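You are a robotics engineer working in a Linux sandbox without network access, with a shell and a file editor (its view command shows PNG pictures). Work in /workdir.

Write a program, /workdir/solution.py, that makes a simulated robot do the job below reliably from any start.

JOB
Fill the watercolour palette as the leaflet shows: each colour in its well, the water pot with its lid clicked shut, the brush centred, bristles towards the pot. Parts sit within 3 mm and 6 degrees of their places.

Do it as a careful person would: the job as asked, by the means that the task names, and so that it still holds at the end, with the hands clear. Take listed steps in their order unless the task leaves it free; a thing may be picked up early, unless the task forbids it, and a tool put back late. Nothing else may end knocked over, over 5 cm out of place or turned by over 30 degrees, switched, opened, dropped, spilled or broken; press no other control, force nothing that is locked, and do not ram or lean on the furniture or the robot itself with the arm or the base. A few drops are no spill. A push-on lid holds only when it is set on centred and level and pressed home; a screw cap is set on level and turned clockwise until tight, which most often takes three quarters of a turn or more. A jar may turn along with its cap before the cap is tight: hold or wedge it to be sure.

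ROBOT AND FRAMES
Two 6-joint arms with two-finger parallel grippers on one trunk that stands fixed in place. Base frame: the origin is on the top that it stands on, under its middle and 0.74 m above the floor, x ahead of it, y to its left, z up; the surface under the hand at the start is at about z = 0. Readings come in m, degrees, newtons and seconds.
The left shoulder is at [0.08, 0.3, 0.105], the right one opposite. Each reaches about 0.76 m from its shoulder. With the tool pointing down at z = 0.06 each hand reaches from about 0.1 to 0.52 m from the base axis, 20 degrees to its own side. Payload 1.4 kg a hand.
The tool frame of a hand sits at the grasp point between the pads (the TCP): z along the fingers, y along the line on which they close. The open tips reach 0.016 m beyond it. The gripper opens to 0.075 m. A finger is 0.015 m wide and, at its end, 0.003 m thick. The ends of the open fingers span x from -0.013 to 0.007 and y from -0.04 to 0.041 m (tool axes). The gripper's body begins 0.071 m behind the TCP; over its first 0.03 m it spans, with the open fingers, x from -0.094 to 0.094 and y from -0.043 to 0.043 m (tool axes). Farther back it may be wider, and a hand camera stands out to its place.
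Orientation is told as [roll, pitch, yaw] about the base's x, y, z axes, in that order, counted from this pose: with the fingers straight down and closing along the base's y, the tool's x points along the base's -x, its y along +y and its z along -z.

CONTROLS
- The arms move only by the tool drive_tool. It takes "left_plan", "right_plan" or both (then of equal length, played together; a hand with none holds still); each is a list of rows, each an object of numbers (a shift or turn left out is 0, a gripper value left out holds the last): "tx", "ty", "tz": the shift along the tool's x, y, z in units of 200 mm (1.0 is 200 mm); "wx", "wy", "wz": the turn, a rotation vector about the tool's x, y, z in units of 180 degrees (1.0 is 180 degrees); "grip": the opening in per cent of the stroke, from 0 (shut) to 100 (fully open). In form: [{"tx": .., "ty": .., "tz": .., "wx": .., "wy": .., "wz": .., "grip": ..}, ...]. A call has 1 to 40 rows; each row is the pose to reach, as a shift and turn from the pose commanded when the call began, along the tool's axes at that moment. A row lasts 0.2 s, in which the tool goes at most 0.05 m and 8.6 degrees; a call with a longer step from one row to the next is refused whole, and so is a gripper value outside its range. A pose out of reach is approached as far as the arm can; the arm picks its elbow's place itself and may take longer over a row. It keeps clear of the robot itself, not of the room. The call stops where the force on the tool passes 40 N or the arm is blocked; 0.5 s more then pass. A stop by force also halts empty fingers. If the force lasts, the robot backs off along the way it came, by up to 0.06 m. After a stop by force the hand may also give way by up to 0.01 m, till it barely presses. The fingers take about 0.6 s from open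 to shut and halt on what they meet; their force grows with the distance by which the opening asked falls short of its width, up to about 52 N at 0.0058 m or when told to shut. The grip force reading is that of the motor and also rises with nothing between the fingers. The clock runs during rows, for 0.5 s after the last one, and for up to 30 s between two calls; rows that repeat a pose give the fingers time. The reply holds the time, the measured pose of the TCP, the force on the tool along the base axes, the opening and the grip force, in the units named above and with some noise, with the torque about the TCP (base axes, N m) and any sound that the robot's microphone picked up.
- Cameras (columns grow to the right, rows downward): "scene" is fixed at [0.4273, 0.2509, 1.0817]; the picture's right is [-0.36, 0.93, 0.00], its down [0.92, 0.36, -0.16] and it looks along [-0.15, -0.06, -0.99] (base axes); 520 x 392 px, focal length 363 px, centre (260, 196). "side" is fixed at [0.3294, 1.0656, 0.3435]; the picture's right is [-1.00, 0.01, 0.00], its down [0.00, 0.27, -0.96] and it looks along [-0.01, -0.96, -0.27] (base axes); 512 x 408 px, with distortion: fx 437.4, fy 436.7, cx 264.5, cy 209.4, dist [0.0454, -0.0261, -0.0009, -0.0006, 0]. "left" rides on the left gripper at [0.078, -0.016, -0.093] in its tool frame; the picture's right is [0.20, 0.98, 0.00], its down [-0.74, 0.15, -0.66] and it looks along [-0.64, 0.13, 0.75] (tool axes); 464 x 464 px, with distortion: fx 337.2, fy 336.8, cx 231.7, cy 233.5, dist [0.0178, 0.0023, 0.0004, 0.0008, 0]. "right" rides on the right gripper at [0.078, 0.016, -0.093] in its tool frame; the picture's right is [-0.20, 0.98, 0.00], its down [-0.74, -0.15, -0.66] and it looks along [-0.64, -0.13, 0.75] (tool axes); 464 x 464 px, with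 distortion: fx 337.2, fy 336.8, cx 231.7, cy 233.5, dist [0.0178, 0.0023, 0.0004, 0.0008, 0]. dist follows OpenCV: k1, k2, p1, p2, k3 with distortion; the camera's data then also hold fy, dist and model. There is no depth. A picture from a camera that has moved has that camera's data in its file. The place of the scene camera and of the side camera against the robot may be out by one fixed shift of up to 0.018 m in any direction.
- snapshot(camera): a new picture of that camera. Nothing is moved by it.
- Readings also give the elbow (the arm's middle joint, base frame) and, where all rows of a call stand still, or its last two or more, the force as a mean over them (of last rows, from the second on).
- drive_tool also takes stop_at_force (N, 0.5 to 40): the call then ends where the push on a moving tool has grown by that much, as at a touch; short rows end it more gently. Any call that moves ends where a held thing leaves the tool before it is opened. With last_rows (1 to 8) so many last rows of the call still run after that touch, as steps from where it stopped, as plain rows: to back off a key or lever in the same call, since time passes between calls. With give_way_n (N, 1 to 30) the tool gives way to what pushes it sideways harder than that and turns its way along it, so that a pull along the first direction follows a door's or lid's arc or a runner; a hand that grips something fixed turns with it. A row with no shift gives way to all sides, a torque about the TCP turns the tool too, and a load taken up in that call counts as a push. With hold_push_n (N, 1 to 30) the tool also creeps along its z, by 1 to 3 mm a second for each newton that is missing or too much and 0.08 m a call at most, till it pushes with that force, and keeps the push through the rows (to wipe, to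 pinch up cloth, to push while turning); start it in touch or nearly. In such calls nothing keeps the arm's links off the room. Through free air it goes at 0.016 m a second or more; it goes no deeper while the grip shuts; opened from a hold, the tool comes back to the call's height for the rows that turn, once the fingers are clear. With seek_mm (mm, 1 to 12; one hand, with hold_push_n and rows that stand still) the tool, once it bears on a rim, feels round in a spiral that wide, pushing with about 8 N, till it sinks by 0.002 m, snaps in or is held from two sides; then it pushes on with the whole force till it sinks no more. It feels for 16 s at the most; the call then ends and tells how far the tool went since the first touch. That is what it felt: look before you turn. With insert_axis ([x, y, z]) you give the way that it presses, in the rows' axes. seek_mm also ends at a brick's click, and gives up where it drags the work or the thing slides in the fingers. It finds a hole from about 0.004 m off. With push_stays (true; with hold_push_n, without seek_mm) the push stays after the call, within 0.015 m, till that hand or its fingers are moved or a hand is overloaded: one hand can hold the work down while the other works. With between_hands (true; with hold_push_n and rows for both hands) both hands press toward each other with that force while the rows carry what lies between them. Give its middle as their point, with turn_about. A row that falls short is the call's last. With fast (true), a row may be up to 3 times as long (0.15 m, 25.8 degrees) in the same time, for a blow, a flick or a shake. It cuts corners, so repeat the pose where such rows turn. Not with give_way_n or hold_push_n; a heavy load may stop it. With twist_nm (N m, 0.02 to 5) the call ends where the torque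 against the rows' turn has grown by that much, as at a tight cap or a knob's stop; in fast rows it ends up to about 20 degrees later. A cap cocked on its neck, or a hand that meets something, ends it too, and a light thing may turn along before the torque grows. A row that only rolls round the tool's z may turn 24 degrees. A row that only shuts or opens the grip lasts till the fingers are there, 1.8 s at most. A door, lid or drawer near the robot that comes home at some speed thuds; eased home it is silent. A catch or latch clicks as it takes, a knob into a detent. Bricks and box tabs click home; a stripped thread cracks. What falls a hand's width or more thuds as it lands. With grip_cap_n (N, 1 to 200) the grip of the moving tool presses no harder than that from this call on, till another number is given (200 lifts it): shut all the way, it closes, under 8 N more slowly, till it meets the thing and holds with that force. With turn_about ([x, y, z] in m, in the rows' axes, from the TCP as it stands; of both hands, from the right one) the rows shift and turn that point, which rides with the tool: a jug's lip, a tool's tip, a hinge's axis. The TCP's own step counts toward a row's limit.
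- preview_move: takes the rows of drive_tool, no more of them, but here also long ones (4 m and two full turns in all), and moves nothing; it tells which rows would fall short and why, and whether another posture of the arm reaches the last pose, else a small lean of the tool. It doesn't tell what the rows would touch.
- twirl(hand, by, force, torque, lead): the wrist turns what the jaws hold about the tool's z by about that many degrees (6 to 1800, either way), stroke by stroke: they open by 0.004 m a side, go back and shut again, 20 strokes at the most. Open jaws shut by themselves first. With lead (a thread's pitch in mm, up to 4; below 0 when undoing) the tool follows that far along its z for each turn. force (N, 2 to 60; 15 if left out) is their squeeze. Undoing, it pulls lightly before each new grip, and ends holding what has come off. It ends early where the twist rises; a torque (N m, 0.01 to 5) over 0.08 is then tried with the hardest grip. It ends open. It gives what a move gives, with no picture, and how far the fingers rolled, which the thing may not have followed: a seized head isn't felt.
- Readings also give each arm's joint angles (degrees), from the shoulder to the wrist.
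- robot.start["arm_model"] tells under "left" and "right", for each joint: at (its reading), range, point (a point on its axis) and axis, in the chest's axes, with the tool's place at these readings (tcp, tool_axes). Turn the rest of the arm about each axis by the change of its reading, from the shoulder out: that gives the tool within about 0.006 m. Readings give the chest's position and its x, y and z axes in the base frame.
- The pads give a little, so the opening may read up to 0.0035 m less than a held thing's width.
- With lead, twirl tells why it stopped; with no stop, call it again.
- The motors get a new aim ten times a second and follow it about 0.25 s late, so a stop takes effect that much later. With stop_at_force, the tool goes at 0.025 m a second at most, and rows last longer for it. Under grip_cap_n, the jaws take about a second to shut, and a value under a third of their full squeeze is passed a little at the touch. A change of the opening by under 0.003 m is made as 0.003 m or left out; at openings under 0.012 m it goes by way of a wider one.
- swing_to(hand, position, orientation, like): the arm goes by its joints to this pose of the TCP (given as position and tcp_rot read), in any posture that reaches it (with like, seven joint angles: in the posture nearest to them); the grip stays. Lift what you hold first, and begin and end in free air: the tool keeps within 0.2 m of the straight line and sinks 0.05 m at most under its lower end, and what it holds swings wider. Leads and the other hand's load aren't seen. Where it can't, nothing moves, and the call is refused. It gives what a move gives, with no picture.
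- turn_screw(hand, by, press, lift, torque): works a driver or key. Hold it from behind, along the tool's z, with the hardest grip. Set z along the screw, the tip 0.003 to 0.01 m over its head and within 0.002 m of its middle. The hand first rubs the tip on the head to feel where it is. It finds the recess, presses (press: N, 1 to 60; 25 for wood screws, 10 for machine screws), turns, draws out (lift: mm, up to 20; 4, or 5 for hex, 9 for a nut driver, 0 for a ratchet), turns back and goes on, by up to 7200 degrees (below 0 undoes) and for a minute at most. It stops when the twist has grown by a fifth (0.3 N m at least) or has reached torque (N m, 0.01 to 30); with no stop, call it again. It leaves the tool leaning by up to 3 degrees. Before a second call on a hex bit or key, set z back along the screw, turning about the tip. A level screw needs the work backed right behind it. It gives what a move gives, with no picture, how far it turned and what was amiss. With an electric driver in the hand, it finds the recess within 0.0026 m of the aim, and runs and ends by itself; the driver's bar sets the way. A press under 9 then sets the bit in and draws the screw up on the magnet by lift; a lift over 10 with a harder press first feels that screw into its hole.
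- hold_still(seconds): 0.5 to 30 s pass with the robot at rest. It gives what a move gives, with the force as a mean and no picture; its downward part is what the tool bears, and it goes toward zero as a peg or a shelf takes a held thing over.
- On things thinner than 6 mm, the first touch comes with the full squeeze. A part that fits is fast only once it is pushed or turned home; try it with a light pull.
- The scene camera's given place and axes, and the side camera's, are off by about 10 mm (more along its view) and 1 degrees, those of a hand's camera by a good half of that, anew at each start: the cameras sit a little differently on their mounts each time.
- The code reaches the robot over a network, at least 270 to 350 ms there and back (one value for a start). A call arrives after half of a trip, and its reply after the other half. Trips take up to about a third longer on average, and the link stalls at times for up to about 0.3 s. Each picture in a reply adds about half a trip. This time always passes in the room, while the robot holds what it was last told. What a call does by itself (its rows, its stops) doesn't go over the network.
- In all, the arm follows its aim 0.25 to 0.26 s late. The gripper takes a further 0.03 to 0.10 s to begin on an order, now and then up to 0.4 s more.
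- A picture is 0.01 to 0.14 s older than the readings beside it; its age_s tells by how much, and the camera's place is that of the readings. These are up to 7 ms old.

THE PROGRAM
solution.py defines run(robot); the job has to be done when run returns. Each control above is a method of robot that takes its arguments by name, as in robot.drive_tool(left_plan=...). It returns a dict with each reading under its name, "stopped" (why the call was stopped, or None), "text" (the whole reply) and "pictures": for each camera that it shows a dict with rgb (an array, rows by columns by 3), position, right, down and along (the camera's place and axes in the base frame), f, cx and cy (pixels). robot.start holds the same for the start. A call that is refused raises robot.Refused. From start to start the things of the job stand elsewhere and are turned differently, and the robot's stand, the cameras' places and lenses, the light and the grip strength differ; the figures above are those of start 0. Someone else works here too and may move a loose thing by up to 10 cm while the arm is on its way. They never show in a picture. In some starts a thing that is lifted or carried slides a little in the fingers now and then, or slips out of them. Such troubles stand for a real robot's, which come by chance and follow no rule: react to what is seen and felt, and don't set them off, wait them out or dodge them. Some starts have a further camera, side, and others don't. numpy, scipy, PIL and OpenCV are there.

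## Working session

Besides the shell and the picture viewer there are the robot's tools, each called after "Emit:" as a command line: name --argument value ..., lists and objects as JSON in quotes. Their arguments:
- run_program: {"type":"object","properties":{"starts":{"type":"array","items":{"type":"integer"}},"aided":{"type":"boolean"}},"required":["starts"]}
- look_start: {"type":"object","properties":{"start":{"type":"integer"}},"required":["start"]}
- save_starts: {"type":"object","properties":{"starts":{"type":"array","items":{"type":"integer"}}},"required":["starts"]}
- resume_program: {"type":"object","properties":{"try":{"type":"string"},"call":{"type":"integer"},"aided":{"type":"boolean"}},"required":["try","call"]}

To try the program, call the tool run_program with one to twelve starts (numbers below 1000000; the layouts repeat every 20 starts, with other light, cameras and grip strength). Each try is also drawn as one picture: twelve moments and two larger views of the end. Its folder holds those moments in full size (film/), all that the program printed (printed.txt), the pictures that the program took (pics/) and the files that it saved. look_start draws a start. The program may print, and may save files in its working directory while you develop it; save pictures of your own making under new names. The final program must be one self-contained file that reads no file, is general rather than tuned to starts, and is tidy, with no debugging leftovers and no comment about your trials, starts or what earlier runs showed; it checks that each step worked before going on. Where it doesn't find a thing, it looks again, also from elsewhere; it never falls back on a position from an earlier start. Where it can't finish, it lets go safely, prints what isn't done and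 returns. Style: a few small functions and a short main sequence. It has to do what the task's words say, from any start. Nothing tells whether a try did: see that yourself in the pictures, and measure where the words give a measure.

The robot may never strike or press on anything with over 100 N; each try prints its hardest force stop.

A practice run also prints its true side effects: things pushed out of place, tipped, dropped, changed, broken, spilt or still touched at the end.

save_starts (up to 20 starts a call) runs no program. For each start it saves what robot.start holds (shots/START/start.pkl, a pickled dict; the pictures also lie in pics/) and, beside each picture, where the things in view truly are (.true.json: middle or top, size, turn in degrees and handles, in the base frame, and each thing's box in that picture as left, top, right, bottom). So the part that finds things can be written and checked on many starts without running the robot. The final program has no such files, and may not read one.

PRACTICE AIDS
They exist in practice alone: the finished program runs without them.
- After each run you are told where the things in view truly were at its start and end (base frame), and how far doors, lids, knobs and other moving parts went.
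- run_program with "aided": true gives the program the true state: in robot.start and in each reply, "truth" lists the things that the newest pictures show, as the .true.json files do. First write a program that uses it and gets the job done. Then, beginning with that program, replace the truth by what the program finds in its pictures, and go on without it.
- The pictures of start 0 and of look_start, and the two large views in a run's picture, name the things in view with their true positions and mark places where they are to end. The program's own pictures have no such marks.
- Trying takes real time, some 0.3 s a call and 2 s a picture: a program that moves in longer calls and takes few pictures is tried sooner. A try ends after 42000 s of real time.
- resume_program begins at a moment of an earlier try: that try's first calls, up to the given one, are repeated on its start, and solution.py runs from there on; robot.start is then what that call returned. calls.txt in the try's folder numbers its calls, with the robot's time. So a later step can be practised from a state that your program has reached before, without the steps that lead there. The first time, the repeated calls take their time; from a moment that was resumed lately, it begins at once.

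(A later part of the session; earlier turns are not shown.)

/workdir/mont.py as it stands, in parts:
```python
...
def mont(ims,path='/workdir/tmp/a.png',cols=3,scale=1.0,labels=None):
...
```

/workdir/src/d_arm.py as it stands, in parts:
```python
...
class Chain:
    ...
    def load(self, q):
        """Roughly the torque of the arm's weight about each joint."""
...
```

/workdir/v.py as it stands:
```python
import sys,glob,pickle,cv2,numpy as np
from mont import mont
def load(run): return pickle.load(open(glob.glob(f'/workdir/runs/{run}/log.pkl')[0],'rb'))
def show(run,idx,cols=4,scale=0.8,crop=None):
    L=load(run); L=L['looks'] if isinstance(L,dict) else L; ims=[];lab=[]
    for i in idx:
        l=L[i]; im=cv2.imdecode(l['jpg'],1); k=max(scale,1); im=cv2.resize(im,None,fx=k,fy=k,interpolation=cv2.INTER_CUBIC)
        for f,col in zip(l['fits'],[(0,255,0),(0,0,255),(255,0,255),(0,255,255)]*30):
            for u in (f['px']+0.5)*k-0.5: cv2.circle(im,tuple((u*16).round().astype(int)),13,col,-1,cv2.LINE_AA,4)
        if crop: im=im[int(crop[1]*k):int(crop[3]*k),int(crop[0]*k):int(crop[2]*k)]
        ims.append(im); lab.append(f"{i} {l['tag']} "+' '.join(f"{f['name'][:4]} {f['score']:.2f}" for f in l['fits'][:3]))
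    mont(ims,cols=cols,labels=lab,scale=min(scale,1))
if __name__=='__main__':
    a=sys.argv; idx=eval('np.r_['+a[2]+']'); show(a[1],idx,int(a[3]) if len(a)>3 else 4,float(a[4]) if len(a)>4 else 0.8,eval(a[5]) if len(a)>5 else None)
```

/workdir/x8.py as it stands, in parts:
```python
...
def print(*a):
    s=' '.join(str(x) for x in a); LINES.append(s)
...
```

View /workdir/runs/023_start84/film.png

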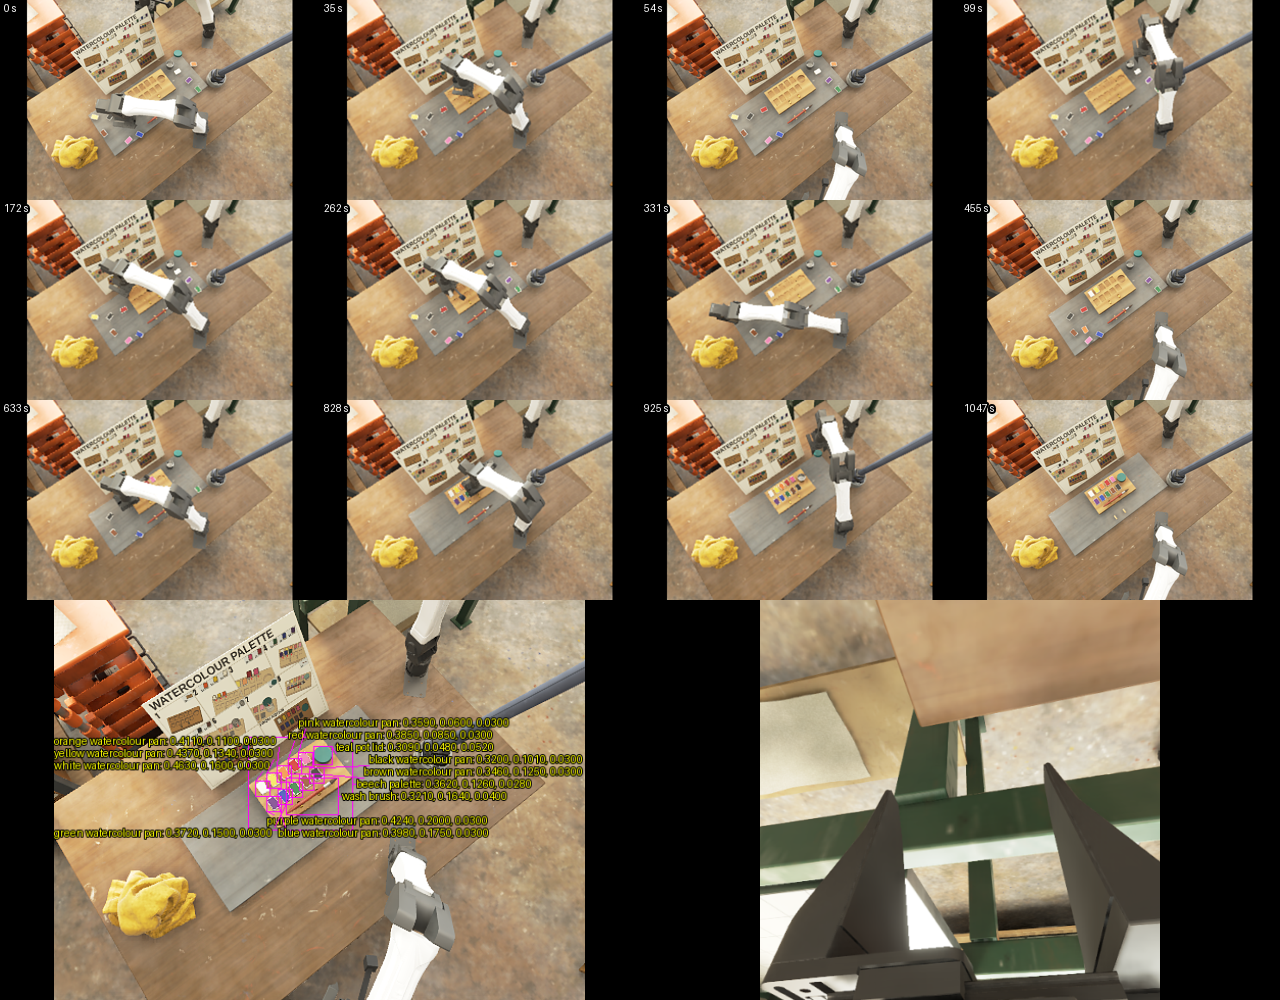

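```bash
cd /workdir && cat mont.py && ls *.py && for s in 84 92; do echo == $s; cat runs/023_start$s/printed.txt; tail -30 runs/023_start$s/calls.txt | cut -c1-110; done
```

```text
import cv2,numpy as np,pickle
def mont(ims,path='/workdir/tmp/a.png',cols=3,scale=1.0,labels=None):
    ims=[cv2.resize(np.ascontiguousarray(i),None,fx=scale,fy=scale,interpolation=cv2.INTER_CUBIC if scale>1 else cv2.INTER_AREA) for i in ims]
    H=max(i.shape[0] for i in ims);W=max(i.shape[1] for i in ims);n=len(ims);rws=-(-n//cols)
    o=np.zeros((H*rws,W*min(cols,n),3),np.uint8)
    for k,i in enumerate(ims):
        if i.ndim==2: i=np.dstack([i]*3)
        y,x=k//cols*H,k%cols*W; o[y:y+i.shape[0],x:x+i.shape[1]]=i
        if labels: cv2.putText(o,str(labels[k]),(x+3,y+14),0,0.5,(0,0,0),3);cv2.putText(o,str(labels[k]),(x+3,y+14),0,0.5,(255,255,0),1)
    cv2.imwrite(path,o[:,:,::-1])
an1.py
an2.py
an3.py
an4.py
an5.py
an6.py
cam.py
chk.py
dev.py
e1.py
e2.py
e3.py
e4.py
edgefit.py
ends.py
fends.py
g.py
kin.py
lib.py
mont.py
p21.py
plot.py
s.py
solution.py
t1.py
t10.py
t11.py
t12.py
t13.py
t14.py
t15.py
t16.py
t17.py
t18.py
t19.py
t2.py
t20.py
t21.py
t22.py
t3.py
t30.py
t31.py
t32.py
t33.py
t34.py
t35.py
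t36.py
t37.py
t38.py
t39.py
t4.py
t40.py
t41.py
t42.py
t43.py
t44.py
t45.py
t46.py
t47.py
t48.py
t49.py
t5.py
t50.py
t51.py
t52.py
t53.py
t54.py
t55.py
t56.py
t57.py
t58.py
t59.py
t6.py
t60.py
t61.py
t62.py
t63.py
t64.py
t65.py
t7.py
t8.py
t9.py
truthlib.py
v.py
w.py
whites.py
x1.py
x10.py
x2.py
x3.py
x4.py
x5.py
x6.py
x7.py
x8.py
x9.py
x_common.py
xs.py
== 84
attempt: the white pan did not go in
attempt: the orange pan did not go in
attempt: the orange pan did not go in
The palette is filled.
376 992.2 s drive_tool
377 992.6 s snapshot
378 997.1 s drive_tool
379 997.5 s snapshot
380 1001.6 s drive_tool
381 1002.0 s snapshot
382 1005.2 s drive_tool
383 1006.7 s drive_tool
384 1007.1 s snapshot
385 1010.1 s drive_tool
386 1010.4 s snapshot
387 1014.9 s drive_tool
388 1015.3 s snapshot
389 1019.3 s drive_tool
390 1019.8 s snapshot
391 1023.3 s drive_tool
392 1024.8 s drive_tool
393 1026.7 s drive_tool
394 1027.1 s snapshot
395 1030.7 s drive_tool
396 1031.1 s snapshot
397 1033.1 s drive_tool
398 1033.5 s snapshot
399 1035.5 s drive_tool
400 1035.9 s snapshot
401 1038.8 s drive_tool
402 1039.3 s snapshot
403 1041.1 s drive_tool
404 1041.5 s snapshot
405 1046.7 s drive_tool
== 92
attempt: the white pan did not go in
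attempt: the white pan did not go in
attempt: the white pan did not go in
attempt: the white pan did not go in
attempt: the white pan did not go in
attempt: things lie otherwise than they seemed
attempt: the red pan is not between the fingers
attempt: things lie otherwise than they seemed
attempt: the lid did not go in
The palette is filled.
544 1407.7 s preview_move
545 1408.0 s preview_move
546 1410.9 s drive_tool
547 1411.2 s snapshot
548 1415.6 s drive_tool
549 1415.9 s snapshot
550 1420.0 s drive_tool
551 1420.3 s snapshot
552 1423.1 s drive_tool
553 1424.6 s drive_tool
554 1424.9 s snapshot
555 1427.5 s drive_tool
556 1427.8 s snapshot
557 1432.1 s drive_tool
558 1432.4 s snapshot
559 1436.3 s drive_tool
560 1436.7 s snapshot
561 1440.2 s drive_tool
562 1441.7 s drive_tool
563 1443.5 s drive_tool
564 1443.8 s snapshot
565 1447.1 s drive_tool
566 1447.4 s snapshot
567 1449.4 s drive_tool
568 1449.7 s snapshot
569 1452.2 s drive_tool
570 1452.5 s snapshot
571 1454.4 s drive_tool
572 1454.7 s snapshot
573 1459.8 s drive_tool
```

```bash
cd /workdir && cat > fends2.py <<'E'
"""best view of the filled palette among the last hand-camera pictures, enlarged"""
import sys,glob,cv2,numpy as np
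from mont import mont
T=[];lab=[]
for d in sorted(glob.glob(f'/workdir/runs/{sys.argv[1]}_start*'),key=lambda d:int(d.split('start')[1])):
    fs=sorted(glob.glob(d+'/pics/*_left.png'),key=lambda f:int(f.split('/')[-1].split('_')[0]))[-30:]
    def score(f):
        im=cv2.imread(f); h=cv2.cvtColor(im,cv2.COLOR_BGR2HSV); s=h[...,1]>70
        return min(((abs(h[...,0].astype(int)-c)<7)&s).sum() for c in (68,115,135,161))
    if len(sys.argv)>2 and d.split('start')[1] not in sys.argv[2:]: continue
    for f in sorted(fs,key=score)[::-1][:3 if len(sys.argv)>2 else 1]:
        T.append(cv2.imread(f)[...,::-1]); lab.append(d.split('start')[1]+' '+f.split('/')[-1][:3])
mont(T,cols=3,labels=lab,scale=1)
E
python3 fends2.py 023 84 92
```

```text
(no output)
```

View /workdir/tmp/a.png

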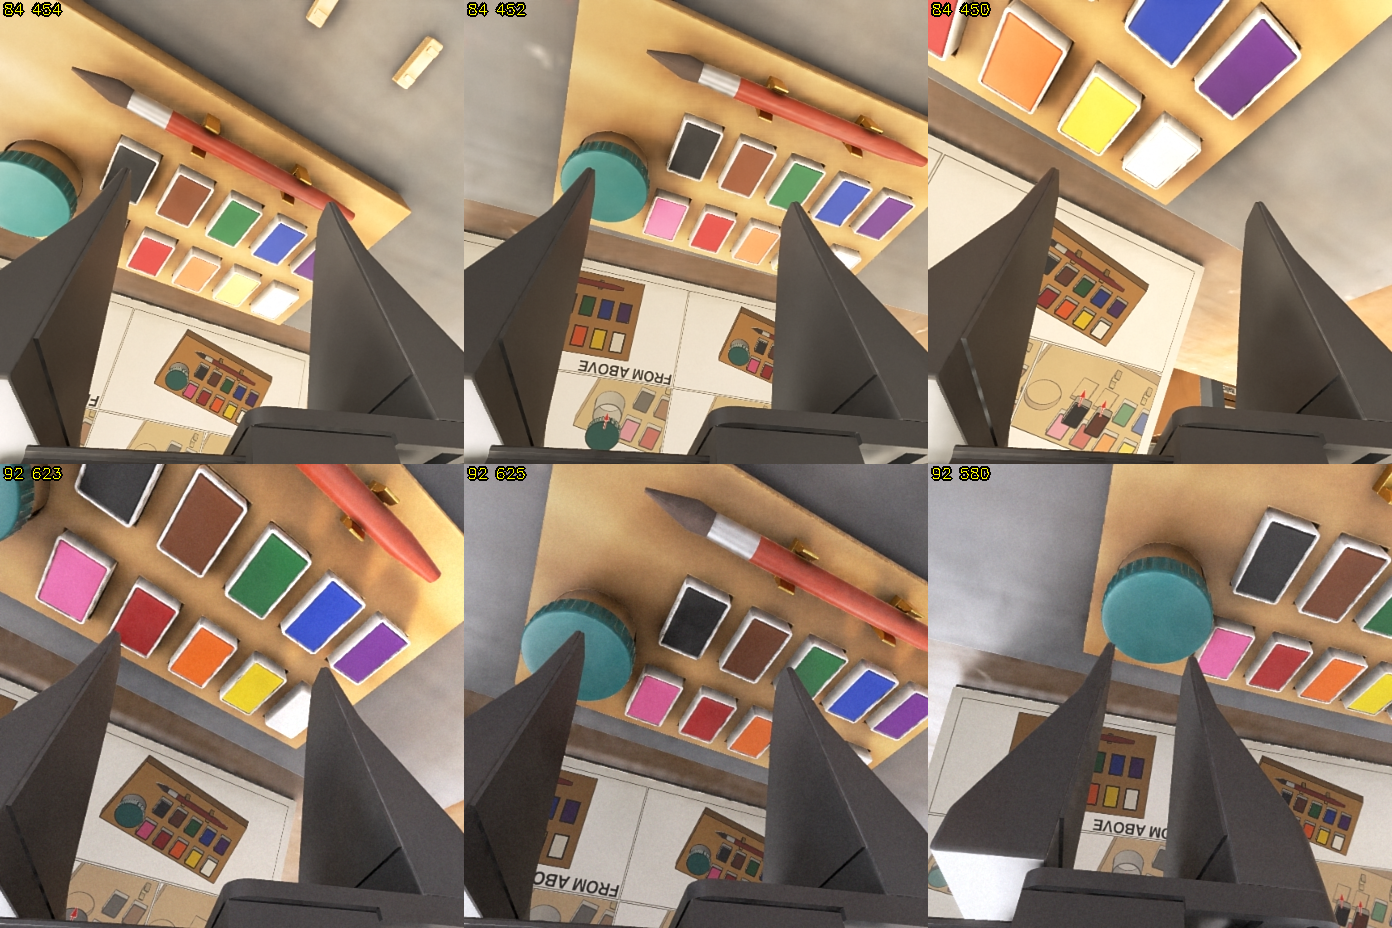

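```bash
cd /workdir && cat whites.py; cat > fwhites.py <<'E'
"""enlarged white pan in the last hand-camera pictures (placed by the yellow and orange pans beside it)"""
import sys,glob,cv2,numpy as np
from mont import mont
T=[];lab=[]
for d in sorted(glob.glob(f'/workdir/runs/{sys.argv[1]}_start*'),key=lambda d:int(d.split('start')[1])):
    fs=sorted(glob.glob(d+'/pics/*_left.png'),key=lambda f:int(f.split('/')[-1].split('_')[0]))[-8:]
    best=None
    for f in fs:
        im=cv2.imread(f); h=cv2.cvtColor(im,cv2.COLOR_BGR2HSV)
        def blob(c,w,smin):
            m=((abs(h[...,0].astype(int)-c)<w)&(h[...,1]>smin)&(h[...,2]>60)).astype(np.uint8)
            n,l,st,ce=cv2.connectedComponentsWithStats(m)
            if n<2: return None,0
            k=1+np.argmax(st[1:,4]); return ce[k],st[k,4]
        p,a=blob(137,9,70)
        if p is None: continue
        m=((h[...,1]<40)&(h[...,2]>200)).astype(np.uint8); m=cv2.morphologyEx(m,cv2.MORPH_OPEN,np.ones((13,13),np.uint8))
        n,l,st,ce=cv2.connectedComponentsWithStats(m)
        for k in range(1,n):
            dist=np.linalg.norm(ce[k]-p)
            if 300<st[k,4]<7000 and dist<3*np.sqrt(a) and (best is None or st[k,4]>best[0]): best=(st[k,4],f,ce[k])
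    if best is None: print('none',d); continue
    im=cv2.copyMakeBorder(cv2.imread(best[1]),60,60,60,60,cv2.BORDER_CONSTANT); x,y=best[2].astype(int)+60
    c=im[y-55:y+55,x-55:x+55,::-1].astype(float)
    T.append((255*(c/255)**3).astype(np.uint8)); lab.append(d.split('start')[1]+' '+best[1].split('/')[-1][:3])
mont(T,cols=4,labels=lab,scale=3)
E
python3 fwhites.py 023
```

```text
"""the closest last picture of the seated white pan, for each start of a run"""
from v import *
import sys
T=[];lab=[]
for d in sorted(glob.glob(f'/workdir/runs/{sys.argv[1]}_start*'),key=lambda d:int(d.split('start')[1])):
    L=load(d.split('/')[-1])['looks']
    i,l,f=[(i,l,f) for i,l in enumerate(L) for f in l['fits'] if f['name']=='white pan' and l['tag']=='attempt'][-1]
    c=np.clip(f['px'].mean(0).astype(int),75,389); im=cv2.imdecode(l['jpg'],1)[c[1]-75:c[1]+75,c[0]-75:c[0]+75]
    T.append(cv2.resize(im,None,fx=1.5,fy=1.5,interpolation=cv2.INTER_CUBIC)); lab.append(d.split('start')[1]+f' #{i}')
mont(T,cols=6,labels=lab,scale=1)
```

View /workdir/tmp/a.png

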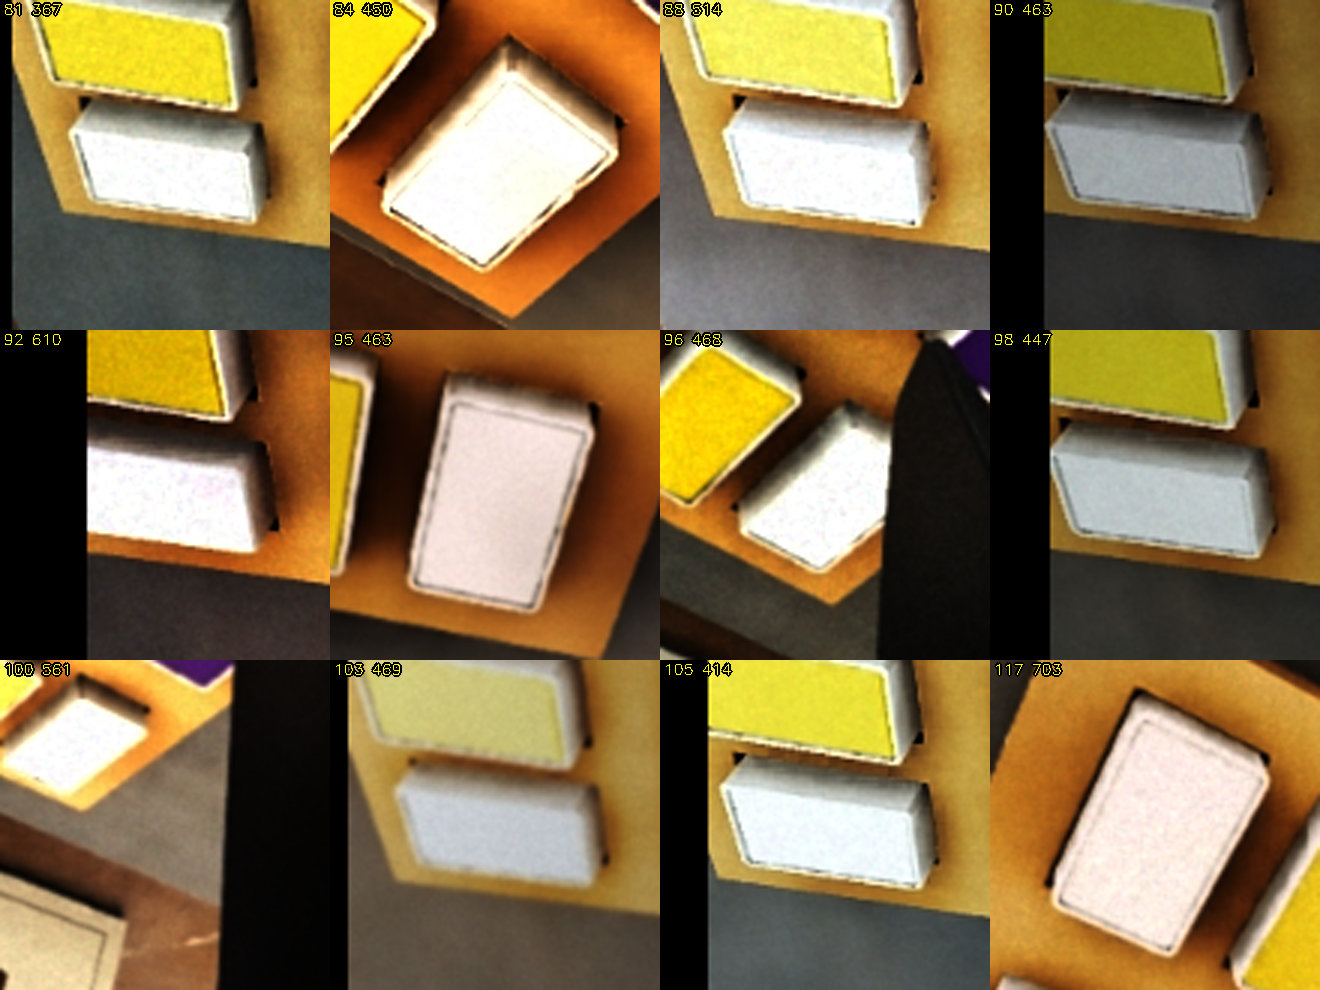

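```bash
cd /workdir && cat > fseq.py <<'E'
import sys,glob,cv2,numpy as np
from mont import mont
d,a,b=sys.argv[1],int(sys.argv[2]),int(sys.argv[3]); step=int(sys.argv[4]) if len(sys.argv)>4 else 1
fs=[f for f in sorted(glob.glob(f'/workdir/runs/{d}/pics/*_left.png'),key=lambda f:int(f.split('/')[-1].split('_')[0])) if a<=int(f.split('/')[-1].split('_')[0])<=b][::step]
print(len(fs))
mont([cv2.imread(f)[...,::-1] for f in fs],cols=7,labels=[f.split('/')[-1][:3] for f in fs],scale=.45)
E
python3 fseq.py 023_start92 0 130 1; cat runs/023_start92/calls.txt | head -5
```

```text
41
1 1.4 s swing_to
2 2.5 s swing_to
3 2.9 s snapshot
4 7.2 s drive_tool
5 7.6 s snapshot
```

View /workdir/tmp/a.png

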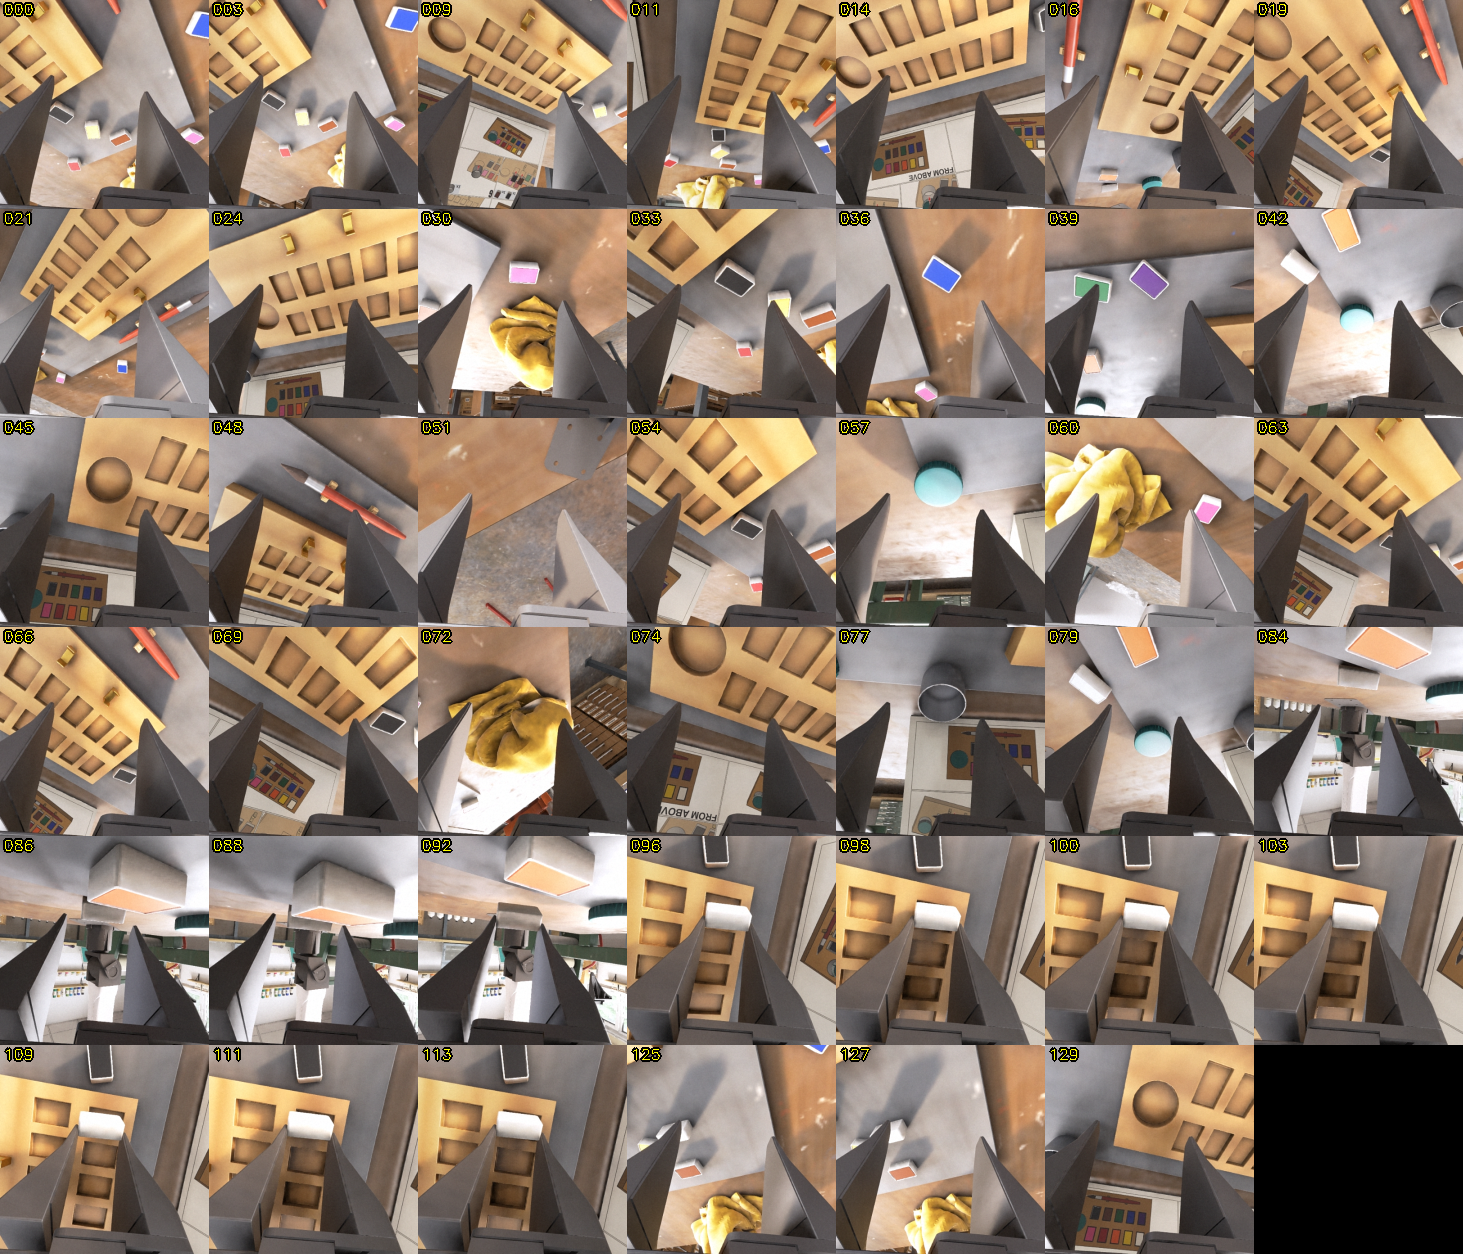

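```bash
cd /workdir && python3 - <<'E'
import cv2,json
from mont import mont
ks=['042','079','084','088','092','096']
mont([cv2.imread(f'runs/023_start92/pics/{k}_left.png')[...,::-1] for k in ks],cols=3,labels=ks)
for k in ks:
    j=json.load(open(f'runs/023_start92/pics/{k}_left.json')); print(k,j.get('position'),j.get('along'))
E
cp tmp/a.png tmp/b.png; python3 fseq.py 023_start92 130 270 1; cat src/*.py | wc -l; ls src
```

```text
042 [0.157, 0.0263, 0.1874] [0.2265, -0.6472, -0.7279]
079 [0.1557, 0.0154, 0.1709] [0.2175, -0.6455, -0.7322]
084 [0.1682, 0.062, 0.0664] [-0.2836, -0.9569, 0.0638]
088 [0.1649, 0.0504, 0.0364] [-0.2872, -0.9557, 0.0659]
092 [0.1689, 0.059, 0.0556] [-0.282, -0.9576, 0.0589]
096 [0.4488, 0.2143, 0.1924] [0.0596, -0.2985, -0.9525]
54
1628
a_geometry.py
b_shapes.py
c_vision.py
d_arm.py
e_world.py
f_clear.py
g_calibrate.py
h_bench.py
i_survey.py
j_plan.py
k_handle.py
```

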